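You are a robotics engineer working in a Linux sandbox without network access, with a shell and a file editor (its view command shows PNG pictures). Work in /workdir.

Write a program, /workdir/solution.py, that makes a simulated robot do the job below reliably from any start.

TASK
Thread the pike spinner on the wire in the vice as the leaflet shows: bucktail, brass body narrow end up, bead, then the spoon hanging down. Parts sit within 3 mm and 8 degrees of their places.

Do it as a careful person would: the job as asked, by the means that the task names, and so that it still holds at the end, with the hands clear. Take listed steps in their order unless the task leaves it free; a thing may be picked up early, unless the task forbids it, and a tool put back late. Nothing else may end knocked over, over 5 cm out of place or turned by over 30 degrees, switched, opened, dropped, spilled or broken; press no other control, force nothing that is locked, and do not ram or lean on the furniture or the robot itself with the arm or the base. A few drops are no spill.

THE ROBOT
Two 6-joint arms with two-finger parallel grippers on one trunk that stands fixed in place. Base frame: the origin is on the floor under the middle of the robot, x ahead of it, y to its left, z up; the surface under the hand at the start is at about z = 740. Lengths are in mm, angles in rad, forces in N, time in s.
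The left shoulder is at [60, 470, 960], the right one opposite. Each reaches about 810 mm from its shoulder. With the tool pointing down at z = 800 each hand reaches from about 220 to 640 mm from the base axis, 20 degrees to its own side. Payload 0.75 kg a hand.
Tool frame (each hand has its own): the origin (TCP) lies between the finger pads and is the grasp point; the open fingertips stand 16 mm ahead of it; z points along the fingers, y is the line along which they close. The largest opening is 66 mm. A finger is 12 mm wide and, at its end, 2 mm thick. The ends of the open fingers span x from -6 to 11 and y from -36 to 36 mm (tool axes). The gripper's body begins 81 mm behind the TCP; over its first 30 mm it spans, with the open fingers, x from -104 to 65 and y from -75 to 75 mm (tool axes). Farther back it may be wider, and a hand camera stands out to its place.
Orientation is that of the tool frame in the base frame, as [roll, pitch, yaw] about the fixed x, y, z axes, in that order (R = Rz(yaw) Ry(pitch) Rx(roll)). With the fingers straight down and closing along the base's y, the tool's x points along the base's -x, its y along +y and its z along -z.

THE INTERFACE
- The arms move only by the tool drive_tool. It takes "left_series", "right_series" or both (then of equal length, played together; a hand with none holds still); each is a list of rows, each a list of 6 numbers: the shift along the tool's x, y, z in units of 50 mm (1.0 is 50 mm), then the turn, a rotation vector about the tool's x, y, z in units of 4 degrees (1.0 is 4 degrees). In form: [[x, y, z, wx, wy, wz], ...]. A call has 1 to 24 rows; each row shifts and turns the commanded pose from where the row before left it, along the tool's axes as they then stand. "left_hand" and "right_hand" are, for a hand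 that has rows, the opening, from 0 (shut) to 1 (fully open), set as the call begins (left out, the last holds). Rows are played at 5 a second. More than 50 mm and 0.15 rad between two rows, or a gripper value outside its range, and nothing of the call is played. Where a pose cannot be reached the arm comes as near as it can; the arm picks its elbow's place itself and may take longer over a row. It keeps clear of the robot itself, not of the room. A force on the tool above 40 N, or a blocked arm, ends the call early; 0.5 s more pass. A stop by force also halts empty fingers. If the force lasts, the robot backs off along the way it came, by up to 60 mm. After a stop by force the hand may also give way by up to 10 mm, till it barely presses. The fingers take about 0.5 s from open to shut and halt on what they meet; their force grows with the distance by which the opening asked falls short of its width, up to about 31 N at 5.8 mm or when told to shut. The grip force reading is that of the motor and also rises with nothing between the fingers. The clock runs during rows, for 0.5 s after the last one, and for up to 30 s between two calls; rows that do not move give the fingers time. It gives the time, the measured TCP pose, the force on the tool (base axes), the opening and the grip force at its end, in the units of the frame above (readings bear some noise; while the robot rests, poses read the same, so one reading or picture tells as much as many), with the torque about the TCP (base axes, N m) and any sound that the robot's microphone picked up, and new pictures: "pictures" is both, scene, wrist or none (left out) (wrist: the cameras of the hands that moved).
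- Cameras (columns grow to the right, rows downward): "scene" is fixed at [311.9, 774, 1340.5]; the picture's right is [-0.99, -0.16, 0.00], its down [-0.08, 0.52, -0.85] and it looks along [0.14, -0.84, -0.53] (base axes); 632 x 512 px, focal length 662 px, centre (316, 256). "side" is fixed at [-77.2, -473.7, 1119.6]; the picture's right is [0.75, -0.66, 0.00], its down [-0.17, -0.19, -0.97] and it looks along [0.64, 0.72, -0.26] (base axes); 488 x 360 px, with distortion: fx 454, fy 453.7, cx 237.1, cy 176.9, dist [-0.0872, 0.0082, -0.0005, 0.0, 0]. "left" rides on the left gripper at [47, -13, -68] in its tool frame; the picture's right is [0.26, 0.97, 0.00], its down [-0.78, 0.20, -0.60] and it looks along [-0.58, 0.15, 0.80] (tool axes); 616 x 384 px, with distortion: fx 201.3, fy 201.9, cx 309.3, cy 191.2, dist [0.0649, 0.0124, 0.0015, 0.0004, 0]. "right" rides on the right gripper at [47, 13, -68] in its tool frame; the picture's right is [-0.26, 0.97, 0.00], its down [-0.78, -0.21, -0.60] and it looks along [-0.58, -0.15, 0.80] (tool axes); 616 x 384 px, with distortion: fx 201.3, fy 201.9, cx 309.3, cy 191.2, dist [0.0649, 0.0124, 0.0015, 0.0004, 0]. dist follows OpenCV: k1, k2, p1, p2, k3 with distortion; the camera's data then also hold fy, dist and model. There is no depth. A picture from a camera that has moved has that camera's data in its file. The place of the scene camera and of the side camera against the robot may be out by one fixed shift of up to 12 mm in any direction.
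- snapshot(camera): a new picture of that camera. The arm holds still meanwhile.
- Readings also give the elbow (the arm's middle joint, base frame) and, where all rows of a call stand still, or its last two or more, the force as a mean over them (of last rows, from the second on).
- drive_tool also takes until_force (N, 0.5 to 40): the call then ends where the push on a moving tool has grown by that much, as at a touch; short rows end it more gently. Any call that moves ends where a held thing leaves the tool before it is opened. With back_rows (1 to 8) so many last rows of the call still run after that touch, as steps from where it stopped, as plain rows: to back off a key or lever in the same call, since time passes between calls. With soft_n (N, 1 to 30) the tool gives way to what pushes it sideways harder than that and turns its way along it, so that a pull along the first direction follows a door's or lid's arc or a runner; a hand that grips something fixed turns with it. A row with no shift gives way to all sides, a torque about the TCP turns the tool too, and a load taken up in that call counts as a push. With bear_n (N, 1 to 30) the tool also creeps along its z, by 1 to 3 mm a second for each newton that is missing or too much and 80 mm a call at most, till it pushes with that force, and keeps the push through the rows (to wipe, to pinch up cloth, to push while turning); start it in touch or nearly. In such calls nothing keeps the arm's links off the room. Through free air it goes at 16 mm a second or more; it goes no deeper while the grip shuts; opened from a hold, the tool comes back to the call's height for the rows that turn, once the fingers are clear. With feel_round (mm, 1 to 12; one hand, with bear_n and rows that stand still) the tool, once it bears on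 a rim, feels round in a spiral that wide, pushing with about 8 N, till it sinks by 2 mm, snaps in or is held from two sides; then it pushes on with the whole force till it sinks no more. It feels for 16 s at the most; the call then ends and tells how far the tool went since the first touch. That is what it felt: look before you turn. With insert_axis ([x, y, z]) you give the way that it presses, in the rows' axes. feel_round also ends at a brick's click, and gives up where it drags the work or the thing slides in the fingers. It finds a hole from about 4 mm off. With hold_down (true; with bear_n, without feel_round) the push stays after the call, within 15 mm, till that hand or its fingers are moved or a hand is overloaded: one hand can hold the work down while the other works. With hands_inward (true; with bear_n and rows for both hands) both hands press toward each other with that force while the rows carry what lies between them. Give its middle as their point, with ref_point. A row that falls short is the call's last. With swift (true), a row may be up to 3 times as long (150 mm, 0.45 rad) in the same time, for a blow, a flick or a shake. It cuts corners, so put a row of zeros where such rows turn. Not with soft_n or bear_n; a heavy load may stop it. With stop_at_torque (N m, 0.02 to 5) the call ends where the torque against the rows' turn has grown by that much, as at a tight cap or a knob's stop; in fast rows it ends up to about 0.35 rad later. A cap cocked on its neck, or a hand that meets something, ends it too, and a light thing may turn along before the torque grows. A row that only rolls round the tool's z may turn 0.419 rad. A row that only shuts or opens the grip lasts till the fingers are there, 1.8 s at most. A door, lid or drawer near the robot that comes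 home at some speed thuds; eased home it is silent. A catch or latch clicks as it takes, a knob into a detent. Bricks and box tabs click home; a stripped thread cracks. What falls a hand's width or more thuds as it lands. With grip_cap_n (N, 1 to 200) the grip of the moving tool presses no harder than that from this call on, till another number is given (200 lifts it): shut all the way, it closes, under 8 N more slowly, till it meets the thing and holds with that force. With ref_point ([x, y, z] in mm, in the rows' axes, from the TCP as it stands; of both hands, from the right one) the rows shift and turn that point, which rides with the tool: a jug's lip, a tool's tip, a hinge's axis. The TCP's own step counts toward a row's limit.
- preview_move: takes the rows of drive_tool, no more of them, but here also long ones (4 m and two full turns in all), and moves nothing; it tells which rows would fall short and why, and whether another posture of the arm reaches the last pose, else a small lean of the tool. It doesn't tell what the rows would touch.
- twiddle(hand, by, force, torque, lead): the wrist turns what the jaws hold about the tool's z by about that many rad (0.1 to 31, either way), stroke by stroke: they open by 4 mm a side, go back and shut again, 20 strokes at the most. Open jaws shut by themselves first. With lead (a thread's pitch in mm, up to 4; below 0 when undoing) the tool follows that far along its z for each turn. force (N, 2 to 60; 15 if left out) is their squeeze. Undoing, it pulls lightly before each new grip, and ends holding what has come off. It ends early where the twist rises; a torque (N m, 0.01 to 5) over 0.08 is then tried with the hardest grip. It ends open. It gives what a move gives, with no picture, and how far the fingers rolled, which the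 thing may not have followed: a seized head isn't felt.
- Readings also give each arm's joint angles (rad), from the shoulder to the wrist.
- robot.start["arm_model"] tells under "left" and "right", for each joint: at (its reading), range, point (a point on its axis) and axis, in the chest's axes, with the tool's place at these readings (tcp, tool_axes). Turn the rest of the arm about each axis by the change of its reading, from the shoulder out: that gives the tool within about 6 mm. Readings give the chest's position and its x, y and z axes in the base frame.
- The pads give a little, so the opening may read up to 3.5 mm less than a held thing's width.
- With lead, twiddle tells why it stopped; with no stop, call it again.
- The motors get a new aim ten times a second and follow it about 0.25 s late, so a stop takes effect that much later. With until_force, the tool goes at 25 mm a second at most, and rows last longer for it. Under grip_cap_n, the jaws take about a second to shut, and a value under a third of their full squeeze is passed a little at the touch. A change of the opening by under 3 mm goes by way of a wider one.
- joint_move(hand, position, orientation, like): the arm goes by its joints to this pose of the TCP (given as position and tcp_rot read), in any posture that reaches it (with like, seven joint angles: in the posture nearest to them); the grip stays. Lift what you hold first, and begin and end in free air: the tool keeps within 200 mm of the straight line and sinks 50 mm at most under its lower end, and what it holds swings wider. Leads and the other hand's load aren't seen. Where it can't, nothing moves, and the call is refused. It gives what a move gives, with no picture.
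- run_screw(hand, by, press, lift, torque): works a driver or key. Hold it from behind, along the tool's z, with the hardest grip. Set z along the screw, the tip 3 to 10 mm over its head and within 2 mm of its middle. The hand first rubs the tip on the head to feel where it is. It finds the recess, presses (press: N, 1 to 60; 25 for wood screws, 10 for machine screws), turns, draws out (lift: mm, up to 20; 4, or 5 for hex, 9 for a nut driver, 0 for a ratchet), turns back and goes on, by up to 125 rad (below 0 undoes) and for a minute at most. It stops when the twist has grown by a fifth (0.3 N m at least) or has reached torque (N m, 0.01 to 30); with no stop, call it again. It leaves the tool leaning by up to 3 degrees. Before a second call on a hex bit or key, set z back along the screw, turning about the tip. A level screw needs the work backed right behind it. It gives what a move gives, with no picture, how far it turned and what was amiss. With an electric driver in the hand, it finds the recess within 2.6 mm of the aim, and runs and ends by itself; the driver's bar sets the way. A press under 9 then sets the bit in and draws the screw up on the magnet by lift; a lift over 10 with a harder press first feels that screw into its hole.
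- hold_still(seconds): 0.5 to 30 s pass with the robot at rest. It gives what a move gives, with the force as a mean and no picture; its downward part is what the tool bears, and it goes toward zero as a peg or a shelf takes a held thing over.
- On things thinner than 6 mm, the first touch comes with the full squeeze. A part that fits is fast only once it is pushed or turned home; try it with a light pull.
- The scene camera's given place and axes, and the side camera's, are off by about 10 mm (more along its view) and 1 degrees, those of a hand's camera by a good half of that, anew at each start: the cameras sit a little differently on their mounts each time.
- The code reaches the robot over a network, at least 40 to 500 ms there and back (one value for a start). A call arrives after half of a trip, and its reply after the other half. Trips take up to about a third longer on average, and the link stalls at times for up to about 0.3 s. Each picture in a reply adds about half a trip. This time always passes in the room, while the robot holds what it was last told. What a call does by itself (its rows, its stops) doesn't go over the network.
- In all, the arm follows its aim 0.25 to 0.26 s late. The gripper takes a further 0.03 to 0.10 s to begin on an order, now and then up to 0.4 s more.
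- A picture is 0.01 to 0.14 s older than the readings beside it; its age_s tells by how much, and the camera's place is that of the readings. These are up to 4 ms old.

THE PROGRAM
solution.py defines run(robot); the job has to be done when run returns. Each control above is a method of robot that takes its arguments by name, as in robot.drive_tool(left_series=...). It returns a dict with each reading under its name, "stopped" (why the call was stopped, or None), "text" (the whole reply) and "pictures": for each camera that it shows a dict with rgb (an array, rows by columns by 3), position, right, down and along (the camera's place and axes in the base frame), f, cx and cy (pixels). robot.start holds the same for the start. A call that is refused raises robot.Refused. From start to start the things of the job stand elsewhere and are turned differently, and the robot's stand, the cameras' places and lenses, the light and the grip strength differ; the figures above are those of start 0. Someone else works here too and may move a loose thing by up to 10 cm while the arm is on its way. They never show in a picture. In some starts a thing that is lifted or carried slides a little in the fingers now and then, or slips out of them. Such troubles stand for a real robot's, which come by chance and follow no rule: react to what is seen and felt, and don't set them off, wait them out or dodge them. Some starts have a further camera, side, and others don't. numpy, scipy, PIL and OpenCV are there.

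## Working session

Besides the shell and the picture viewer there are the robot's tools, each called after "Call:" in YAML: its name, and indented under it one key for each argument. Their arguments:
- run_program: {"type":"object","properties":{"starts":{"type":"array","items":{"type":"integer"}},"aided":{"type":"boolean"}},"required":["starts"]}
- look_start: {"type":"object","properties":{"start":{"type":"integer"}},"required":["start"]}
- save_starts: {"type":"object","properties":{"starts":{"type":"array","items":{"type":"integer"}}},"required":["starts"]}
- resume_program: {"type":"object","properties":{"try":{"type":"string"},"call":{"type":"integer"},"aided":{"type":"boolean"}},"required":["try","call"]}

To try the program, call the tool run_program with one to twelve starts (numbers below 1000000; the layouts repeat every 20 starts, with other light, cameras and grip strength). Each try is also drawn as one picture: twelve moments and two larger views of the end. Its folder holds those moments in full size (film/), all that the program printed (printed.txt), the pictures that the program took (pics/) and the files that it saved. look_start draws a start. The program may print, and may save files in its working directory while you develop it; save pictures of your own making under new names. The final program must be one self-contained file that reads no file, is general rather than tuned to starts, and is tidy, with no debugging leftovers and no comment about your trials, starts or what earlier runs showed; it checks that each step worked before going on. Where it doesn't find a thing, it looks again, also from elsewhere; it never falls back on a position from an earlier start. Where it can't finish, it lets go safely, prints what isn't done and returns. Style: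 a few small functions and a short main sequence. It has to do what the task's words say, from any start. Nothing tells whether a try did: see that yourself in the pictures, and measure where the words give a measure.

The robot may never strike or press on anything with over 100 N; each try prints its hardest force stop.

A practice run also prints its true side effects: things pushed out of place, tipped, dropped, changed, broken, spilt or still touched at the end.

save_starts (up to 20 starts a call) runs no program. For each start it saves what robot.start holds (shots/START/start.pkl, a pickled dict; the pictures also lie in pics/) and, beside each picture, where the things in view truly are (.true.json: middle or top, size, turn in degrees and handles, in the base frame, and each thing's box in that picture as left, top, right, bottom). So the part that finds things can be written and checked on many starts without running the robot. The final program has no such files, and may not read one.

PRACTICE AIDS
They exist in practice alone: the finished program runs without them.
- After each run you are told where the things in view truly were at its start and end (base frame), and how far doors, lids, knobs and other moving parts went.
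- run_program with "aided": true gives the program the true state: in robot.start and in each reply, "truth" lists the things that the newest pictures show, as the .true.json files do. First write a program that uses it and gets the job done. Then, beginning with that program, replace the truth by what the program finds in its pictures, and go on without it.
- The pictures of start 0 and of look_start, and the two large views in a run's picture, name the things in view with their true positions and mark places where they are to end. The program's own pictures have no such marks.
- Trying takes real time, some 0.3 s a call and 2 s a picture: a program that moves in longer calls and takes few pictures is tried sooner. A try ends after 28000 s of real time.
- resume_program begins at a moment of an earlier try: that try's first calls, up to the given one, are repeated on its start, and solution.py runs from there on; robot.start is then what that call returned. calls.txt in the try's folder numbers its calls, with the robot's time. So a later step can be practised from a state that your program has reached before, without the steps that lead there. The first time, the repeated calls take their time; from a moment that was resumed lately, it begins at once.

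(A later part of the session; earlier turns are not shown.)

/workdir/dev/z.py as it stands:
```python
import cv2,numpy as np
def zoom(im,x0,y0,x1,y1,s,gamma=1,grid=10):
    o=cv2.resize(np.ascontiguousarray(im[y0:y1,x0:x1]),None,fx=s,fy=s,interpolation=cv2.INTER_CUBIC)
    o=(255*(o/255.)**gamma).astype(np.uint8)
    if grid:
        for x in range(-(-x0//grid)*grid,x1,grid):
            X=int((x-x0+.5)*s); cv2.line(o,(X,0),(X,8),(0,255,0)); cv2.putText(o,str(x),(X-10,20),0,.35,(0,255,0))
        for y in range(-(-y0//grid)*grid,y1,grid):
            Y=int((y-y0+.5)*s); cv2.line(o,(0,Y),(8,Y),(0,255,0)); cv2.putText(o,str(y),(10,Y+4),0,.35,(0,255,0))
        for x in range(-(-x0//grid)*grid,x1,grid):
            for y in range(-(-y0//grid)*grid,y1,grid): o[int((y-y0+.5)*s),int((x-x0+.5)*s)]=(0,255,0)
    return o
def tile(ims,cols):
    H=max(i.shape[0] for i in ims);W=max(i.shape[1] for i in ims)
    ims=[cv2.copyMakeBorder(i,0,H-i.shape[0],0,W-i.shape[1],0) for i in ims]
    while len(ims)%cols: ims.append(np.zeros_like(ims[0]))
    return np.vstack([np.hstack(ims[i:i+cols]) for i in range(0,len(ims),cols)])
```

```bash
cd /workdir && cat src/e_cal.py src/f_part.py
```

```text
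# ---------------------------------------------------------------- calibration on the board

BOARD_OUTLINE = drawn_lines(*along_sides([(x * BOARD_HALF[0], y * BOARD_HALF[1], BOARD) for x, y in
                                          ((-1, -1), (1, -1), (1, 1), (-1, 1), (-1, -1))], 6))


def plan_grid(xs, ys, z):
    return np.stack(np.broadcast_arrays(xs[:, None], ys, z), -1).astype(float)


def find_board(views):
    """The board's rough pose in the frame in which the views' cameras are given."""
    xs, ys = np.arange(200, 900, 4), np.arange(-550, 600, 4)
    total = 0
    for view in views:
        warmth = sample(view.warmth, view.pixels(plan_grid(xs, ys, BOARD)))
        known = np.isfinite(warmth).astype(np.float32)
        around = cv2.blur(np.nan_to_num(warmth), (15, 15)) / (cv2.blur(known, (15, 15)) + 1e-6)
        total = total + np.nan_to_num(np.clip(around - warmth, -6, 6))
    options = []
    for yaw in np.radians(np.arange(-30, 31, 2)):
        local = plan_grid(np.arange(-220, 221, 4), np.arange(-260, 261, 4), 0) @ rot_z(yaw)
        inside = (BOARD_HALF - np.abs(local[..., :2])).min(-1)
        match = cv2.matchTemplate(total, (np.sign(inside) * (np.abs(inside) < 20)).astype(np.float32), cv2.TM_CCORR)
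        i, j = np.unravel_index(match.argmax(), match.shape)
        options.append((match.max(), xs[i] + 220, ys[j] + 260, yaw))
    _, x, y, yaw = max(options)
    return frame([x, y, 0], rot_z(yaw))


def contrast(view, image, inner, outer, most):
    """How much the image rises from the inner to the outer points, for each set of them."""
    rise = sample(image, view.pixels(outer)) - sample(image, view.pixels(inner))
    return np.nan_to_num(np.clip(rise, -most, most)).mean(-1)


def finger_edges():
    """Points on the open fingers' edges as the hand's own camera sees them, and the edges' directions."""
    points, ways = [], []
    for side in (-1, 1):
        y = side * OPEN / 2
        for edge in ([(13, y + side * 12.5, -9), (8.5, y + side * 1.1, 15)], [(6.5, y, 16), (0, y, 16)],
                     [(-2.3, y + side * 0.1, 15), (-15.1, y + side * 3.55, -21)]):
            edge_points, edge_ways = along_sides(edge, 1.8)
            points.append(edge_points)
            ways.append(edge_ways * side)
    return np.vstack(points), np.vstack(ways)


def fit_mount(arm, views):
    """Find from the open fingers in its pictures where the camera sits on the hand."""
    view = copy(views[0])
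    view.light = np.median([each.light for each in views], axis=0)
    outline = drawn_lines(*finger_edges())
    points, normals = outline(view, inverse(arm.mount))
    shifts = np.array(list(product(np.arange(-16, 17, 1.6), repeat=3)))
    pixels = view.project(moved(inverse(arm.mount), points - shifts[:, None]))
    dim = np.minimum(view.light, 70)
    rough = nudged(arm.mount, shifts[np.nansum(sample(dim, pixels + 3 * normals) - sample(dim, pixels - 3 * normals), 1).argmax()])
    x, share = fit_edges([view], "light", outline, lambda x, _: inverse(nudged(rough, x[:3], x[3:])),
                         np.array([3, 3, 3, 0.3, 0.3, 0.3]), (5, 3, 2), 5)
    if share[0] < 0.5:
        raise Trouble(f"the {arm.side} camera does not show its fingers")
    arm.mount = nudged(rough, x[:3], x[3:])


def fit_arm(arm, views):
    """Find from the board's edges in its pictures by how much the arm's readings are out."""
    def placed(x, view):
        arm.base, arm.offsets, arm.flange = nudged(rough, x[:3]), x[3:9], nudged(frame(), x[9:12], x[12:])
        return inverse(arm.tool(view.joints) @ arm.mount)

    for view in views:
        view.pose = arm.chain(view.joints)[2] @ arm.mount
    rough = inverse(find_board(views))
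    spread = np.repeat([20, 0.04, 1.0, 0.3], [3, 6, 3, 3])
    x, shares = fit_edges(views, "warmth", BOARD_OUTLINE, placed, spread, (25, 15, 8, 4, 2), 2)
    for view in views:
        view.pose = inverse(placed(x, view))
    if np.median(shares) < 0.15:
        raise Trouble(f"the {arm.side} camera does not show the board")


def overview(room, arm):
    """Pictures of the board and the table round it, from varied postures."""
    views = []
    for x, y, distance, turn, tilt in ((-60, 190, 290, 25, 15), (40, 150, 330, -25, 25), (40, 40, 330, 20, 45),
                                       (-90, 60, 300, -30, 5), (-60, 120, 300, -10, 55)):
        target = np.array([x, -arm.sign * y, BOARD])
        q = viewpoint(room, arm, target, distance, heading_of(arm, target) + arm.sign * turn, tilt, 60)
        if q is not None:
            travel(room, arm, q, 55)
            views.append(arm.look())
    park(room, arm)
    return views


def fixed_view(robot, pose=None):
    """A picture of the scene camera; unless its pose is given, that is found from the board."""
    view = View(robot.snapshot(camera="scene")["pictures"]["scene"])
    if pose is None:
        rough = inverse(find_board([view])) @ view.pose
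        x, _ = fit_edges([view], "warmth", BOARD_OUTLINE, lambda x, _: inverse(nudged(rough, x[:3], x[3:])),
                         np.array([20, 20, 20, 1.5, 1.5, 1.5]), (12, 6, 3, 2), 2)
        pose = nudged(rough, x[:3], x[3:])
    view.pose = pose
    return view


def leaflet_edges(inset):
    """Points along the leaflet's foot and lower sides, so far inside them."""
    up, half = np.array([np.sin(LEAFLET_LEAN), 0, np.cos(LEAFLET_LEAN)]), np.array([0, LEAFLET_HALF - inset, 0])
    foot = inset * up if inset > 0 else np.array([inset, 0, 0])
    return np.vstack([np.linspace(foot - 0.9 * half, foot + 0.9 * half, 24)]
                     + [np.linspace(15 * up + side * half, 100 * up + side * half, 8) for side in (-1, 1)])


def find_leaflet(views):
    """The pose of the middle of the leaflet's front foot."""
    best = np.array([160.0, 0, 0])
    for inset, step, counts in ((8, (6, 10, 2), (10, 6, 8)), (4, (1.5, 3, 0.5), (5, 4, 5))):
        options = best + step * np.array(list(product(*(range(-n, n + 1) for n in counts))))
        poses = np.array([frame([x, y, TABLE], rot_z(np.radians(yaw))) for x, y, yaw in options])
        inner, outer = (leaflet_edges(d) @ poses[:, :3, :3].transpose(0, 2, 1) + poses[:, None, :3, 3] for d in (inset, -inset))
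        pick = sum(contrast(view, view.warmth, inner, outer, 40) for view in views).argmax()
        best = options[pick]
    return poses[pick]


def set_up(robot):
    """Calibrate both arms and the scene camera against the board; returns the room and the pictures taken."""
    arms = [Arm(robot, "left"), Arm(robot, "right")]
    room = Room(arms)
    board = find_board([View(robot.start["pictures"]["scene"])])
    for arm in arms:
        arm.base = inverse(board)
        arm.grip(OPEN)
    for arm in arms:
        park(room, arm)
    views = []
    for arm in arms:
        own = overview(room, arm)
        fit_mount(arm, own)
        fit_arm(arm, own)
        views += own
    views.append(fixed_view(robot))
    room.scene = views[-1].pose
    room.leaflet = find_leaflet(views)
    return room, views


# ---------------------------------------------------------------- the parts' shapes

def turned(profile):
    """Points on a round piece, from pairs of height and radius."""
    angles = np.linspace(0, 2 * np.pi, 28, endpoint=False)
    return np.array([(r * np.cos(a), r * np.sin(a), z) for z, r in profile for a in angles])


def dished(stations):
    """Points on the blade, from its height, half width and the rim's and the back's distance from the bore."""
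    return np.array([(back + (rim - back) * t * t, half * t, z) for z, half, rim, back in stations
                     for t in np.linspace(-1, 1, 7)])


PROFILES = {
    "bucktail": [[(-20, 9.4), (-14, 10.7), (-7.3, 11), (-0.5, 10.5), (6.4, 8.8), (12.2, 5.6)], [(12.2, 5.6), (20, 5.6)]],
    "body": [[(-14, 4.4), (-11.5, 6.4), (-8, 7.3), (-2, 7.4), (4, 6.9), (10, 5.4), (14, 3.7)]],
    "bead": [[(7.7 * np.sin(a), 7.7 * np.cos(a)) for a in np.radians(np.linspace(-64, 64, 9))]],
    "spoon": [[(-7, 4.6), (7, 4.6)]],
}
BLADE = [(1, 1.1, 8.6, 9.4), (-5.4, 5.5, 9.8, 12.3), (-13.9, 9.6, 11.3, 15.1), (-23.5, 12.6, 13.2, 18.2),
         (-32, 12.8, 14.9, 18.9), (-39.4, 10.3, 16.5, 18.8), (-44.8, 6.1, 17.7, 19.1), (-48, 0.6, 18.2, 18.4)]
PIECES = {name: [turned(each) for each in profiles] + [dished(BLADE)] * (name == "spoon") for name, profiles in PROFILES.items()}
FACES = {name: [ConvexHull(piece).equations for piece in pieces] for name, pieces in PIECES.items()}
# How each part can rest: the tilt of its bore, its roll about the bore, the height of its origin.
RESTS = {
    "bucktail": [(0, 0, 20), (97, 0, 10.5), (180, 0, 20)],
    "body": [(0, 0, 14), (93, 0, 7.3), (180, 0, 14)],
    "bead": [(0, 0, 7.2)],
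    "spoon": [(107, 13, 9.2), (107, -13, 9.2), (62, 166, 7.4), (62, -166, 7.4), (54, 140, 7.4), (54, -140, 7.4)],
}


def hidden(eye, points, faces, margin):
    """Which points a convex solid, grown by the margin, hides from the eye."""
    start, rate = faces[:, :3] @ eye + faces[:, 3] - margin, (points - eye) @ faces[:, :3].T
    crossing = -start / np.where(np.abs(rate) < 1e-9, 1e-9, rate)
    enter, leave = np.where(rate < 0, crossing, 0).max(1), np.where(rate >= 0, crossing, 1).min(1)
    return enter < np.minimum(leave, 1)


FINGER = np.array([(x, y, 16 - back) for back in (0, 60) for x in finger_extent(back)[:2]
                   for y in (0.096 * back, finger_extent(back)[2] - 0.9)])
FINGER_FACES = ConvexHull(FINGER).equations


def finger_frames(tool, width):
    """The two fingers' frames, one of them mirrored."""
    return [tool @ frame([0, side * width / 2, 0], np.diag([1, side, 1])) for side in (-1, 1)]


def behind_fingers(view, points, margin=0.8):
    """Which of the points, given in the camera's frame, some finger hides."""
    covered = np.zeros(len(points), bool)
    for finger in view.fingers:
        covered |= hidden(inverse(finger)[:3, 3], moved(inverse(finger), points), FINGER_FACES, margin)
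    return covered


def rim(view, pose, piece, count):
    """Points evenly spread round a convex piece's silhouette, and the outward normals in the picture."""
    pixels = view.project(moved(pose, piece))
    loop = cv2.convexHull(pixels.astype(np.float32), returnPoints=False)[:, 0]
    loop = np.r_[loop, loop[:1]]
    sides = np.diff(pixels[loop], axis=0)
    length = np.r_[0, np.cumsum(np.linalg.norm(sides, axis=1))]
    at = np.interp((np.arange(count) + 0.5) / count * length[-1], length, np.arange(len(loop)))
    k = np.minimum(at.astype(int), len(sides) - 1)
    return piece[loop[k]] + (at - k)[:, None] * (piece[loop[k + 1]] - piece[loop[k]]), unit(sides[k, ::-1] * [1, -1])


def silhouette(name, count=40):
    """The outline of a part, as far as it is in view."""
    def outline(view, pose):
        eye, kept = inverse(pose)[:3, 3], []
        for k, piece in enumerate(PIECES[name]):
            points, normals = rim(view, pose, piece, count)
            free = ~behind_fingers(view, moved(pose, points))
            for faces in FACES[name][:k] + FACES[name][k + 1:]:
                free &= ~hidden(eye, points, faces, 0.4)
            kept.append(np.c_[points, normals][free])
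        return np.hsplit(np.vstack(kept), [3])
    return outline


class Part:
    """A part and where it is."""

    def __init__(self, name, pose):
        self.name, self.pose = name, pose

    def balls(self):
        """Balls (x, y, z, radius) that enclose it."""
        balls = [(0, 0, z, r + 1) for profile in PROFILES[self.name] for z, r in profile]
        if self.name == "spoon":
            balls += [((edge + back) / 2, y * half, z, 4.5) for z, half, edge, back in BLADE for y in (-0.7, 0, 0.7)]
        balls = np.array(balls)
        return np.c_[moved(self.pose, balls[:, :3]), balls[:, 3]]


def stands(pose):
    return abs(pose[2, 2]) > 0.995


def outline_scores(outline, views, pose, shifts):
    """How well the outline matches the views, for each shift of the pose."""
    total = 0
    for view in views:
        points, normals = outline(view, inverse(view.pose) @ pose)
        centre = pose[:3, 3]
        pixels = view.pixels(moved(pose, points)) + (view.pixels(centre + shifts) - view.pixels(centre))[:, None]
        if len(points):
            step = np.linalg.norm(sample(view.tone, pixels + 1.3 * normals) - sample(view.tone, pixels - 1.3 * normals), axis=2)
            total = total + np.nan_to_num(step / (step + 15)).sum(1) / (len(points) + 5)
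    return total + np.zeros(len(shifts))


def refine(name, views, pose, spread, play, reaches=(4, 3, 2, 2)):
    """The pose near the given one that fits the part's outline to the views, and how well it does.

    Each camera may stand beside its reckoned place by about play.
    """
    def placed(x, view):
        k = 6 + 2 * views.index(view)
        return frame([x[k], x[k + 1], 0]) @ inverse(view.pose) @ nudged(pose, x[:3], x[3:6])

    x, shares = fit_edges(views, "rgb", silhouette(name), placed, np.r_[spread, [play] * 2 * len(views)], reaches, 3)
    return nudged(pose, x[:3], x[3:6]), shares.mean()


def match(name, views, place, reach=9):
    """The part's pose near the place, whichever way it rests, and how well that fits the views."""
    steps = np.arange(-reach, reach + 0.1, 1.5)
    shifts = plan_grid(steps, steps, 0).reshape(-1, 3)
    options, outline = [], silhouette(name, 24)
    for (tilt, roll, height), floor in product(RESTS[name], set(ground(place + 2 * shifts))):
        for heading in np.radians(range(0, 360, 12) if tilt % 180 else [0]):
            pose = frame([*place[:2], floor + height], rot_z(heading) @ rot_y(np.radians(tilt)) @ rot_z(np.radians(roll)))
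            scores = outline_scores(outline, views, pose, shifts)
            options.append((scores.max(), nudged(pose, shifts[scores.argmax()])))
    tried = []
    for _, pose in sorted(options, key=lambda option: -option[0]):
        if len(tried) < 4 and all(pose[:3, 2] @ other[:3, 2] < 0.9 or pose[:3, 0] @ other[:3, 0] < 0.8 for other in tried):
            tried.append(pose)
    fits = [refine(name, views, pose, [3, 3, 0.7] + [0.1 if stands(pose) else 10] * 3, 1) for pose in tried]
    return max(fits, key=lambda fit: fit[1] + outline_scores(outline, views, fit[0], np.zeros((1, 3)))[0] / len(views)
               - 0.15 * (fit[0][2, 2] < -0.9))
```

```bash
cd /workdir && cat src/g_find.py src/h_plan.py src/i_pick.py
```

```text
# ---------------------------------------------------------------- finding the parts

def ramp(values, low, high):
    return np.clip((values - low) / (high - low), 0, 1)


def likeness(view, name):
    """For each pixel, how much it looks like the part (for the spoon, like its black sleeve), from 0 to 1."""
    board = sample(view.rgb, view.pixels(plan_grid(np.arange(-100, 101, 5), np.arange(-200, 201, 5), BOARD))).reshape(-1, 3)
    board = board[board.max(1) > 45]
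    white = np.median(board, axis=0) if len(board) > 150 else np.full(3, np.median(view.light))
    red, green, blue = np.moveaxis(np.log((view.rgb + 8) / (white + 8)), -1, 0)
    reddish, yellowish = red - green, green - blue
    if name == "bucktail":
        return ramp(reddish, 0.24, 0.16) * ramp(yellowish, 0.45, 0.7)
    if name == "body":
        return ramp(reddish, 0.16, 0.24) * ramp(yellowish - reddish, 0.25, 0.5) * ramp(yellowish, 0.55, 0.8)
    if name == "bead":
        return ramp(reddish - yellowish, 0.5, 0.9)
    return ramp(red, -0.7, -1.3) * ramp(reddish, 0.4, 0.25) * ramp(yellowish, 0.5, 0.3)


def evidence(room, name, views, points):
    """How much the views agree that the part is at each of the points, and how many of them show the point."""
    total, count = 0, 0
    for view in views:
        like = likeness(view, name).astype(np.float32)
        if name == "spoon":
            like -= cv2.morphologyEx(like, cv2.MORPH_OPEN, np.ones((27, 27)))
        for finger in view.fingers:
            corners = cv2.convexHull(view.project(moved(finger, FINGER)).astype(np.int32))
            like[cv2.fillConvexPoly(np.zeros(like.shape, np.uint8), corners, 1) > 0] = np.nan
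        seen = sample(like, view.pixels(points))
        if view.fingers:
            seen[np.linalg.norm(points - view.pose[:3, 3], axis=-1) > 2.2 * (view.pose[2, 3] - TABLE) + 20] = np.nan
        total, count = total + np.nan_to_num(seen), count + np.isfinite(seen)
    return total / np.maximum(count + 0.5, 1), count


def sightings(room, name, views):
    """Places where the part may be, with the likeliest first."""
    points = plan_grid(np.arange(-320, 300, 2), np.arange(-440, 440, 2), 0)
    points[..., 2] = cv2.dilate(ground(points), np.ones((5, 5))) + 7.5
    score = cv2.blur(evidence(room, name, views, points)[0].astype(np.float32), (3, 3))
    if name == "spoon":
        score -= 1.5 * cv2.blur(score, (13, 13)) - 0.25 * score
    score[room.behind_leaflet(points) > -3] = 0
    others = [(POST, 11), (room.wire[:2, 3], 50 if name == "spoon" else 14)]
    for place, radius in others + [(ball[:2], 9) for part in room.loose.values() if (name, part.name) == ("spoon", "bucktail")
                                   for ball in part.balls()]:
        score[np.linalg.norm(points[..., :2] - place, axis=2) < radius] = 0
    places = []
    while len(places) < 3 and score.max() > 0.25:
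        peak = points.reshape(-1, 3)[score.argmax()]
        near = np.linalg.norm(points - peak, axis=2) < 22
        places.append(np.average(points[near], axis=0, weights=np.maximum(score[near] - 0.6 * score.max(), 0)))
        score[near] = 0
    return places


def locate(room, name, views):
    """The part's likeliest pose in the views and how well it fits them; None where nothing looks like it."""
    fits = []
    for place in sightings(room, name, views):
        showing = [view for view in views if evidence(room, name, [view], place[None, None])[1].all()]
        fits.append(match(name, sorted(showing, key=lambda view: np.linalg.norm(view.pose[:3, 3] - place))[:4], place))
        if fits[-1][1] > 0.6:
            break
    return max(fits, key=lambda fit: fit[1], default=(None, 0))


# ---------------------------------------------------------------- choosing a grasp

HALF_LENGTH = {"bucktail": 20, "body": 14, "bead": 7, "spoon": 7}
SEAT = {"bucktail": 828, "body": 862, "bead": 883, "spoon": 897}
ARRIVAL = {"bucktail": 25, "body": 25, "bead": 25, "spoon": 58}
RUN_UP = 32
# Where a part can be pinched: the point on it, its width there, whether across or along the bore, and a cost.
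PINCHES = {
    "bucktail": [((0, 0, -7), 22, 0, 0), ((0, 0, 0), 21, 0, 1)],
    "body": [((0, 0, -4), 14.8, 0, 0)],
    "bead": [((0, 0, 0), 15.4, 0, 0)],
    "spoon": [((0, 0, 1.5), 9.2, 0, 0)],
}
CARRYING_PINCHES = {
    "bucktail": [((0, 0, 0), 40, 90, 1)],
    "body": [((0, 0, 0), 28, 90, 1)],
    "bead": [((0, 0, 0), 14, 90, 0.5)],
    "spoon": [((14, 0, -28), 26, 0, 1)],
}


class Grasp:
    """A way to take a part: hold is the part's pose in the tool's frame, opening the fingers' gap on the way in."""

    def __init__(self, arm, hold, width, opening, cost):
        self.arm, self.hold, self.width, self.opening, self.cost = arm, hold, width, opening, cost
        self.heading = None

    def tool_for(self, pose):
        return pose @ inverse(self.hold)


def pinches_blade(hold):
    """Whether fingers shut on the spoon's sleeve would come down on its blade."""
    blade = PIECES["spoon"][1]
    x, y, z = moved(hold, np.r_[blade, (blade[7:] + blade[:-7]) / 2]).T
    low, high, thick = finger_extent(16 - z)
    return ((z < 17) & (x > low - 0.5) & (x < high + 0.5) & (np.abs(y) > 4.6 + 0.096 * (16 - z))).any()


def follow(arm, poses, bend=0.25):
    """Joint angles for poses that are passed one after the other without a turn of the wrist, or None."""
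    path = [arm.solve(poses[0], bend=bend)]
    for pose in poses[1:]:
        if path[-1] is None:
            return None
        path.append(arm.solve(pose, path[-1], bend=bend))
    return None if path[-1] is None or np.abs(np.diff(path, axis=0)).max() > 0.6 else np.array(path)


def strain(path):
    """How near a path comes to a straight wrist, a straight elbow or the end of a joint's range."""
    return (3 * max(0, 0.55 - np.abs(path[:, 4]).min()) + 2 * max(0, 0.65 - path[:, 2].min())
            + 2 * max(0, 0.25 - np.minimum(path - LOWEST, HIGHEST - path)[:, [1, 3, 4, 5]].min()))


def way_in(tool):
    """Tool poses for a grasp: at the part, lifted off it, and drawn back from it."""
    return [tool, nudged(tool, 14 * UP), tool @ frame([0, 0, -RUN_UP])]


def deepest_grasp(arm, part, point, axes, width, gauges):
    """The grasp with these tool axes (in the part's frame) that reaches farthest past the point, or None."""
    rising = part.pose[2, :3] @ axes
    for depth, gap in product((8, 6, 5, 4, 3, 2.2), gauges):
        hold = inverse(frame(point - axes @ [3.2 - 0.45 * (8 - depth) * rising[0], 0, 16 - depth], axes))
        path = follow(arm, way_in(part.pose @ inverse(hold)))
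        if path is None or gauges[gap](path[2]) < -5:
            return None
        if gauges[gap](path[0]) > 0.4 and gauges[gap](path[2]) > 6 and not (width < 10 and pinches_blade(hold)):
            cost = strain(path) + 0.3 * max(0, 6 - depth) + 0.05 * (16 - gap) + 2 * abs(rising[1])
            return Grasp(arm, hold, width, width + gap, cost + 0.05 * max(0, 20 - gauges[gap](path[2])))
    return None


def grasps(room, part, pinches, tilts):
    """All feasible grasps of the part as it lies, the best first."""
    found = []
    for arm, (point, width, roll, extra) in product(room.arms, pinches):
        gauges = {gap: room.gauge(arm, width + gap, but=[part.name], alone=True, stroke=gap) for gap in (16, 9)}
        for tilt, spin in product(tilts, bearing(part.pose[2]) + np.arange(0, 360, 9)):
            axes = pointing(spin, tilt, roll)
            rising = part.pose[2, :3] @ axes
            on_edges = width != 26 or abs(axes[1, 1]) > 0.97
            if rising[2] < -0.45 and abs(rising[1]) < 0.4 and on_edges:
                grasp = deepest_grasp(arm, part, point, axes, width, gauges)
                if grasp:
                    grasp.cost += extra
                    found.append(grasp)
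    return sorted(found, key=lambda grasp: grasp.cost)


def on_wire(room, height, turn):
    """The pose of a part on the wire's line, with its origin at that height and turned by so many degrees."""
    return room.wire @ frame([0, 0, height - WIRE_TOP], rot_z(np.radians(turn)))


def spin_for(hold, heading):
    """The turn of a held part on the wire at which the hand comes from that heading."""
    return heading - bearing(inverse(hold)[:3, 2])


def best_heading(room, name, arm, hold):
    """The cost of threading a part so held, and the heading from which the hand best comes; None if it cannot."""
    clearance = room.gauge(arm, 36, but=["stack", name], alone=True)
    facing, options = heading_of(arm, room.wire[:3, 3]), []
    for heading in facing + np.arange(-70, 71, 10):
        tools = [on_wire(room, z, spin_for(hold, heading)) @ inverse(hold)
                 for z in np.linspace(WIRE_TOP + HALF_LENGTH[name] + ARRIVAL[name], SEAT[name] - 3, 4)]
        path = follow(arm, tools + [tools[-1] @ frame([0, 0, -RUN_UP])])
        if path is not None and clearance(path[3]) > 5 and clearance(path[0]) > 20:
            crowding = max(0, (heading - facing) * arm.sign * -1) / 50
            options.append((strain(path) + np.ptp(path[:4, 3]) + abs(heading - facing) / 100 + crowding, heading))
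    return min(options, default=None)


def threading_grasp(room, part, favoured=None):
    """The best grasp that lets the same hand thread the part, or None."""
    options, headings = [], {}
    for grasp in grasps(room, part, PINCHES[part.name], [sign * tilt for sign in (1, -1) for tilt in range(34, 113, 6)]):
        up = grasp.hold[:3, 2]
        key = (grasp.arm.side, round(up[0], 2), round(up[2], 2))
        if key not in headings:
            headings[key] = best_heading(room, part.name, grasp.arm, grasp.hold)
        if headings[key]:
            cost, grasp.heading = headings[key]
            grasp.cost += cost + 0.8 * (up[0] > 0) + 2 * max(0, -up[2] - 0.65) + 2 * max(0, up[2])
            grasp.cost -= 0.7 * (grasp.arm is favoured)
            options.append(grasp)
    return min(options, key=lambda grasp: grasp.cost, default=None)


# ---------------------------------------------------------------- picking up

def survey(room, views, names):
    """Note where the named parts are, from pictures of the whole table."""
    for name in names:
        pose, fit = locate(room, name, views)
        if fit > 0.5:
            room.loose[name] = Part(name, pose)


def only(room, arm):
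    """Clear the table for this arm."""
    park(room, room.other(arm))
    arm.grip(OPEN)


def look_closely(room, arm, part, sides=((-40, 38), (40, 38), (0, 12))):
    """Pictures of the part from nearby, from several sides."""
    views, target = [], moved(part.pose, [4, 0, -10] if part.name == "spoon" else [0, 0, 0])
    for turn, tilt in sides:
        q = viewpoint(room, arm, target, 140, heading_of(arm, target) + turn, tilt, 15)
        if q is not None:
            travel(room, arm, q, 20)
            views.append(arm.look())
    return views


def recheck(arm, part, reach):
    """Correct the part's pose by a picture from where the hand is; it has to be there still."""
    view = arm.look()
    steps = np.arange(-reach, reach + 0.1, 0.75)
    shifts = plan_grid(steps, steps, 0).reshape(-1, 3) @ view.pose[:3, :3].T
    shift = shifts[(outline_scores(silhouette(part.name), [view], part.pose, shifts) - 0.01 * np.linalg.norm(shifts, axis=1)).argmax()]
    turn = 0.1 if stands(part.pose) or part.name == "bead" else 2
    pose, fit = refine(part.name, [view], nudged(part.pose, shift), [0.3, 0.3, 0.3, turn, turn, turn], 0.01, (3, 2))
    if fit < 0.4:
        raise Trouble(f"the {part.name} is not where it was")
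    part.pose = pose


def pick(room, part, grasp):
    """Take the part and lift it; grasp.hold then tells how it sits in the hand."""
    arm = grasp.arm
    travel(room, arm, follow(arm, way_in(grasp.tool_for(part.pose)))[2], 15)
    recheck(arm, part, 6)
    arm.grip(grasp.opening)
    arm.go(way_in(grasp.tool_for(part.pose))[2])
    arm.go(grasp.tool_for(part.pose) @ frame([0, 0, -8]), within=1.5, tries=2)
    recheck(arm, part, 1.5)
    arm.go(grasp.tool_for(part.pose), within=1, tries=4, pace=4)
    grasp.hold = inverse(arm.tool()) @ part.pose
    arm.grip(grasp.width + 4)
    arm.grip(0)
    tool = arm.tool()
    for pose in (nudged(tool, 14 * UP), nudged(tool @ frame([0, 0, -RUN_UP]), 14 * UP)):
        arm.go(pose)
    if abs(arm.width - grasp.width + 1.5) > 3.5:
        raise Trouble(f"the {part.name} is not between the fingers")
    del room.loose[part.name]


def load_of(name, hold):
    """Balls that enclose a held part, in the tool's frame."""
    return Part(name, hold).balls()
```

```bash
cd /workdir && cat src/j_wire.py src/k_thread.py dev/x2.py dev/hook.py
```

```text
# ---------------------------------------------------------------- seeing the wire and the part in the hand

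def across(view, point):
    """The level direction at right angles to the view's line of sight to the point."""
    return unit(np.cross(point - view.pose[:3, 3], UP))


def find_wire(view, tip, reach, part=None):
    """How far across from tip the view shows the wire, or None where it does not; the part may cover it."""
    heights, offsets = np.arange(-42, -3, 0.75), np.arange(-reach - 2, reach + 2.05, 0.1)
    points = tip + heights[:, None, None] * UP + offsets[:, None] * across(view, tip)
    strip = gaussian_filter1d(sample(view.tone, view.pixels(points)), 1, axis=0)
    covered = behind_fingers(view, moved(inverse(view.pose), points.reshape(-1, 3)), 1.5)
    if part:
        eye, local = moved(inverse(part.pose), view.pose[:3, 3]), moved(inverse(part.pose), points.reshape(-1, 3))
        for faces in FACES[part.name]:
            covered |= hidden(eye, 2 * local - eye, faces, 1.5)
    strip[covered.reshape(strip.shape[:2])] = np.nan
    ridge = np.minimum(*(np.linalg.norm(strip[:, 20:-20] - beside, axis=2) for beside in (strip[:, 4:-36], strip[:, 36:-4])))
    score = gaussian_filter1d(np.nansum(ridge / (ridge + 4), 0) / (np.isfinite(ridge).sum(0) + 12), 2)
    best, usual = score.argmax(), np.quantile(score, 0.3)
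    near = np.maximum(score - 0.6 * score[best] - 0.4 * usual, 0) * (np.abs(np.arange(len(score)) - best) < 14)
    return near @ offsets[20:-20] / near.sum() if score[best] - usual > 0.15 and np.isfinite(ridge[:, best]).sum() > 12 else None


def fingertips(width, name, hold):
    """The outline of the ends of two fingers that hold a part, as another camera sees them."""
    def outline(view, pose):
        fingers, kept = finger_frames(pose, width), []
        for finger, other in (fingers, fingers[::-1]):
            points, normals = rim(view, finger, FINGER, 120)
            seen, free = moved(finger, points), points[:, 2] > -15
            for solid, faces in [(other, FINGER_FACES)] + [(pose @ hold, faces) for faces in FACES[name]]:
                free &= ~hidden(inverse(solid)[:3, 3], moved(inverse(solid), seen), faces, -0.9)
            kept.append(np.c_[moved(inverse(pose), seen), normals][free])
        return np.hsplit(np.vstack(kept), [3])
    return outline


def find_hand(view, arm, name, hold):
    """Shift the other hand's view so that it shows this hand where it is reckoned to be; returns the shift."""
    tool, steps = arm.tool(), np.arange(-11, 11.1, 0.5)
    side = across(view, tool[:3, 3])
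    shifts = plan_grid(steps, steps, 0).reshape(-1, 3) @ [side, unit(np.cross(side, tool[:3, 3] - view.pose[:3, 3])), UP]
    scores = outline_scores(fingertips(arm.width, name, hold), [view], tool, shifts)
    shift = shifts[(scores - 0.001 * (shifts ** 2).sum(1)).argmax()]
    view.pose = nudged(view.pose, -shift)
    view.fingers = view.fingers + finger_frames(inverse(view.pose) @ tool, arm.width)
    return shift


def fit_hold(name, views, tool, hold):
    """How the part sits in the hand, from the hand's own view and maybe the other hand's; and how well that fits."""
    steps = np.arange(-7, 7.1, 0.7)
    sight = unit(hold[:3, 3] - moved(inverse(tool), views[0].pose[:3, 3]))
    slides = np.outer(steps, unit(np.cross(sight, [0, 1, 0])))
    tilts = range(-16, 17, 4) if len(views) > 1 and name != "bead" else [0]
    options, outline = [], silhouette(name)
    for depth, tilt, roll in product(range(-5, 6), tilts, range(-30, 31, 10) if name == "spoon" else [0]):
        guess = nudged(hold, depth * sight * [1, 0, 1] - [0, hold[1, 3], 0], [0, tilt, 0]) @ frame(axes=rot_about([0, 0, roll]))
        scores = outline_scores(outline, views, tool @ guess, slides @ tool[:3, :3].T) - 0.002 * steps ** 2
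        options.append((scores.max() - 0.004 * depth ** 2 - (tilt / 60) ** 2 - (roll / 150) ** 2, nudged(guess, slides[scores.argmax()])))
    pose = tool @ max(options, key=lambda option: option[0])[1]

    def placed(x, view):
        return inverse(view.pose) @ nudged(pose, x[:3] + x[6] * UP * views.index(view), x[3:6])

    spread = np.repeat([0.5, 0.01 if name == "bead" else 2, 0.5], [3, 3, 1])
    x, shares = fit_edges(views, "rgb", silhouette(name, 60), placed, spread, (3, 2, 2), 3)
    return inverse(tool) @ nudged(pose, x[:3], x[3:6]), shares
# ---------------------------------------------------------------- threading

class Aim:
    """A held part and the wire's tip, both as the holding arm has to reckon with them."""

    def __init__(self, room, name, grasp):
        self.name, self.grasp, self.arm = name, grasp, grasp.arm
        self.tip, self.sightings = room.wire[:3, 3].copy(), {}

    def part(self):
        return Part(self.name, self.arm.tool() @ self.grasp.hold)

    def mouth(self):
        """Where the lower end of the part's bore is, from the wire's tip."""
        return moved(self.part().pose, [0, 0, -HALF_LENGTH[self.name]]) - self.tip

    def tool(self, gap, beside=(0, 0)):
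        """The tool pose that holds the part upright, with its lower end so far above the tip."""
        axes = rot_z(np.radians(spin_for(self.grasp.hold, self.grasp.heading)))
        return self.grasp.tool_for(frame(self.tip + [*beside, HALF_LENGTH[self.name] + gap], axes))

    def note_wire(self, view, key):
        """Correct the tip's place by where the view shows the wire; tells whether it does."""
        top = self.tip + min(0, self.mouth()[2]) * UP
        offset = find_wire(view, top, 4 if key in self.sightings else 9, self.part())
        if offset is not None:
            normal = across(view, top)
            self.sightings[key] = (normal, normal @ top + offset)
            normals, places = map(np.array, zip(*self.sightings.values()))
            self.tip = self.tip + np.linalg.lstsq(normals, places - normals @ self.tip, rcond=0.1)[0]
        return offset is not None

    def note_hold(self, views):
        self.grasp.hold, shares = fit_hold(self.name, views, self.arm.tool(), self.grasp.hold)
        if shares.max() < 0.4:
            raise Trouble(f"the {self.name} does not sit in the fingers as it should")

    def sight_alone(self):
        """See the part and the wire with the holding hand's camera, stepping aside if the part covers the wire."""
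        for step in (0, 22, -22, 34, -34):
            self.arm.go(nudged(self.tool(16), step * (self.tool(16) @ self.grasp.hold)[:3, 1]))
            view = self.arm.look()
            if step == 0:
                self.note_hold([view])
            if self.note_wire(view, "own"):
                return
        raise Trouble("the wire is not to be seen")

    def sight(self, watcher):
        """See the part and the wire with both hands' cameras."""
        own, other = self.arm.look(), watcher.look()
        self.tip[2] = WIRE_TOP - find_hand(other, self.arm, self.name, self.grasp.hold)[2]
        self.note_hold([own, other])
        self.note_wire(own, "own")
        if not self.note_wire(other, "other"):
            raise Trouble("the wire is not to be seen from the side")


def slip_on(aim, watcher, beside):
    """Try to bring the part down over the wire's tip; tells whether the wire is then in its bore."""
    arm = aim.arm
    for _ in range(3):
        arm.go(aim.tool(8, beside))
        if np.linalg.norm(arm.go(aim.tool(3.5, beside), pace=3)[:2]) < 1:
            break
    for gap in (-7, -16):
        if arm.go(aim.tool(gap, beside), pace=2.5)[2] < (-5 if gap < -10 else -6):
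            return False
    aim.sight(watcher)
    return aim.mouth()[2] < -10 and np.linalg.norm(aim.mouth()[:2]) < 3


def lower(aim, height):
    """Slide the part down the wire till its origin is at that height, giving way to where the wire guides it."""
    bottom = height - HALF_LENGTH[aim.name] - WIRE_TOP
    for gap in np.linspace(aim.mouth()[2], bottom, int((aim.mouth()[2] - bottom) / 18) + 2)[1:]:
        aim.tip[:2] += 0.4 * aim.mouth()[:2]
        if aim.arm.go(aim.tool(gap), pace=4)[2] < -9:
            raise Trouble(f"the {aim.name} sticks on the wire")


def let_go(arm, width):
    """Open the fingers and draw them back."""
    tool = arm.tool()
    arm.grip(width + 3)
    arm.grip(width + 22)
    arm.go(tool @ frame([0, 0, -RUN_UP]))


def thread(room, name, grasp):
    """Take the held part over the wire's tip and down to just above its seat."""
    arm, aim = grasp.arm, Aim(room, name, grasp)
    watcher = room.other(arm)
    travel(room, arm, arm.solve(aim.tool(ARRIVAL[name]), bend=0.1), 20, load_of(name, grasp.hold))
    aim.sight_alone()
    arm.go(aim.tool(16))
    post = viewpoint(room, watcher, aim.tip + 5 * UP, 140, grasp.heading + 90 * watcher.sign, 85, 20)
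    travel(room, watcher, post, 20)
    aim.sight(watcher)
    for ahead, left in ((0, 0), (0, 0), (1.7, 0), (-1.7, 0), (0, 1.7), (0, -1.7), (3, 0), (-3, 0)):
        arm.go(aim.tool(10))
        aim.sight(watcher)
        if slip_on(aim, watcher, rot_z(np.radians(grasp.heading))[:2, :2] @ [ahead, left]):
            park(room, watcher)
            lower(aim, SEAT[name] + 3)
            return aim
        arm.go(nudged(arm.tool(), (8 - aim.mouth()[2]) * UP), pace=5)
    raise Trouble(f"the {name} does not go on the wire")
from hook import *
def run(robot):
    robot=Rec(robot); robot.start_vice=robot.truth['vice']['centre']
    room,views=set_up(robot); names=list(SEAT); survey(room,views,names)
    sg=Aim.sight
    def s2(a,w): sg(a,w); log('    sight',robot.n,'tip',a.tip,'mouth',a.mouth(),'hold',a.grasp.hold[:3,3],'true',rel(robot,a.name))
    Aim.sight=s2
    try:
      for k in names:
        part=room.loose[k]; g=threading_grasp(room,part)
        if g is None: log(k,'no grasp'); return
        arm=g.arm; only(room,arm); V=look_closely(room,arm,part); part.pose,q=match(k,V,part.pose[:3,3])
        if q<.6:
            log('moved',q); del room.loose[k]; survey(room,V+[fixed_view(robot,room.scene)],[k]); part=room.loose[k]; V=look_closely(room,arm,part); part.pose,q=match(k,V,part.pose[:3,3])
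        g=threading_grasp(room,part,arm)
        if g is None or q<.6: log(k,'no grasp',q); return
        arm=g.arm; only(room,arm)
        log(k,arm.side,q,part.pose[:3,3],angles(part.pose),'hold',g.hold[:3,3],g.hold[:3,2]); pick(room,part,g); log('  width',arm.width,'hold',g.hold[:3,3])
        checkpoint(robot,room,k,g=g,k=k)
        aim=thread(room,k,g); arm.look(); log('  lowered',aim.part().pose[:3,3]-aim.tip+[0,0,942],rel(robot,k),robot.last[arm.side+'_ft_force'])
        checkpoint(robot,room,k+'2',g=g,k=k,tip=aim.tip)
        let_go(arm,g.width); arm.look(); log('  released',rel(robot,k),rel(robot,'vice'))
      park(room,arm)
    except Trouble as e: log(k,'TROUBLE',e)
import sol,pickle,time,numpy as np
from sol import *
np.set_printoptions(precision=2, suppress=True, linewidth=170)
class Rec:
    """records truth and counts calls"""
    def __init__(s,robot): s.robot=robot; s.Refused=robot.Refused; s.start=robot.start; s.truth={}; s.n=0; s.last=robot.start; s.note(robot.start)
    def note(s,r):
        for t in r.get('truth') or []: s.truth[t['name'].split()[-1]]=t
        if 'time' in r: s.last=r
        if r.get('stopped'): print('STOP call',s.n,r['stopped'])
    def __getattr__(s,k):
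        f=getattr(s.robot,k)
        def g(**a):
            try: r=f(**a)
            except s.Refused as e: log('REFUSED',k,e); raise
            s.n+=1; s.note(r); return r
        return g
def slim(v):
    v=copy(v); v.__dict__={k:x for k,x in v.__dict__.items() if k in('rgb','focal','centre','dist','pose','joints','tool','width','hands')}; v.rgb=v.rgb.astype(np.float16); return v
def fat(v): v.rgb=v.rgb.astype(np.float32); return v
def armstate(a): return {k:v for k,v in a.__dict__.items() if k!='robot'}
def mkarm(d,robot=None):
    a=Arm.__new__(Arm); a.__dict__.update(d); a.robot=robot; return a
def save(name,o): pickle.dump(o,open(name,'wb'))
def load(name): return pickle.load(open(name,'rb'))
import builtins
def log(*a):
    with open('log.txt','a') as f: builtins.print(*a,file=f)
def rel(robot,k):
    return np.array(robot.truth[k]['centre'])-np.array(robot.start_vice)*[1,1,0]
import glob,cv2
from z import tile
def data(s):
    d=load(glob.glob(f'/workdir/runs/01[01]_start{s}/cal.pkl')[0])
    for v in d['views']+sum(d['close'].values(),[]): fat(v)
    from truth import truth
    d['t0']=truth(s)
    for k in('t0','truth'):
        for t in d[k].values(): t['p']=np.array(t['centre'])-np.array(d['vice'])*[1,1,0]
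    return d
class Crop:
    """virtual upright camera centred on T"""
    def __init__(s,v,T,mm=.2,size=(300,300),gamma=.8):
        s.v,s.T,s.mm,s.size=v,np.array(T,float),mm,size
        s.c=v.pose[:3,3]; s.z=unit(s.T-s.c); s.x=unit(np.cross(s.z,UP)); s.y=np.cross(s.z,s.x); s.d=np.linalg.norm(s.T-s.c)
        a,b=np.meshgrid((np.arange(size[0])-size[0]/2)*mm,(np.arange(size[1])-size[1]/2)*mm)
        g=v.pixels(s.T+a[...,None]*s.x+b[...,None]*s.y).astype(np.float32)
        s.im=(255*np.clip(cv2.remap(np.ascontiguousarray(v.rgb[...,::-1]),g,None,cv2.INTER_CUBIC)/255,0,1)**gamma).astype(np.uint8)
    def uv(s,P):
        X=np.atleast_2d(P)-s.c; return np.c_[X@s.x,X@s.y]/(X@s.z)[:,None]*s.d/s.mm+np.array(s.size)/2
    def dots(s,P,col=(0,255,0),r=0):
        for u in s.uv(P):
            if r: cv2.circle(s.im,(int(round(u[0])),int(round(u[1]))),r,col,-1)
            else: cv2.rectangle(s.im,(int(u[0]),int(u[1])),(int(u[0])+1,int(u[1])+1),col,-1)
        return s
    def text(s,t): cv2.putText(s.im,str(t),(3,12),0,.42,(0,255,255)); return s
    def ticks(s,st=5):
        H,W=s.im.shape[:2]
        for k in np.arange(-100,101,st):
            x=int(W/2+k/s.mm); y=int(H/2+k/s.mm); L=12 if k==0 else 5
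            cv2.line(s.im,(x,H),(x,H-L),(0,255,0)); cv2.line(s.im,(0,y),(L,y),(0,255,0))
        return s
def show(cs,cols,name='a'): cv2.imwrite(f'/workdir/v/{name}.png',tile([c.im if hasattr(c,'im') else c for c in cs],cols))
def closeviews(d,k):
    for v in d['close'][k]:
        v.mount=inverse(v.tool)@v.pose; v.fingers=finger_frames(inverse(v.mount),66)
    return d['close'][k]
def draw(name,v,pose,mm=.25,size=(260,240),at=None):
    P,n=silhouette(name)(v,inverse(v.pose)@pose)
    return Crop(v,moved(pose,[6,0,-18] if name=='spoon' else [0,0,0]) if at is None else at,mm,size).dots(moved(pose,P))
def angles(T): return np.array([bearing(T[:3,2]),np.degrees(np.arccos(np.clip(T[2,2],-1,1))),np.degrees(np.arctan2(T[2,1],-T[2,0]))]).round()
def dataroom(d):
    arms=[mkarm(a) for a in d['arms']]; room=Room(arms); room.leaflet=d['leaflet']
    for v in d['views']: v.fingers=[]
    for v in d['views'][:-1]:
        a=min(arms,key=lambda a:np.abs(a.tool(v.joints)@a.mount-v.pose).max()); v.fingers=finger_frames(inverse(a.mount),66)
    return room

def lean(v):
    v.__dict__={k:x for k,x in v.__dict__.items() if k not in('tone','warmth','light')}; return v
def checkpoint(robot,room,name,**more):
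    rs=[a.robot for a in room.arms]
    for a in room.arms: a.robot=None
    save(f'ck_{name}.pkl',dict(room=room,n=robot.n,time=robot.last['time'],vice=robot.start_vice,**more))
    for a,r in zip(room.arms,rs): a.robot=r
    log('checkpoint',name,robot.n,robot.last['time'])
def restore(robot,path):
    d=load(path); robot=Rec(robot); robot.n=d['n']; robot.start_vice=d['vice']
    for a in d['room'].arms: a.robot=robot; a.read(robot.start)
    return robot,d['room'],d

def find_checkpoint(robot,pattern):
    def off(f):
        d=load(f); return sum(np.abs(a.joints-np.delete(robot.start[a.side+'_joint angles'],2)).sum() for a in d['room'].arms)+abs(d['time']-robot.start['time'])/100
    f=min(glob.glob(f'/workdir/runs/{pattern}/ck_*.pkl'),key=off); print(f,round(off(f),3)); return restore(robot,f)
```

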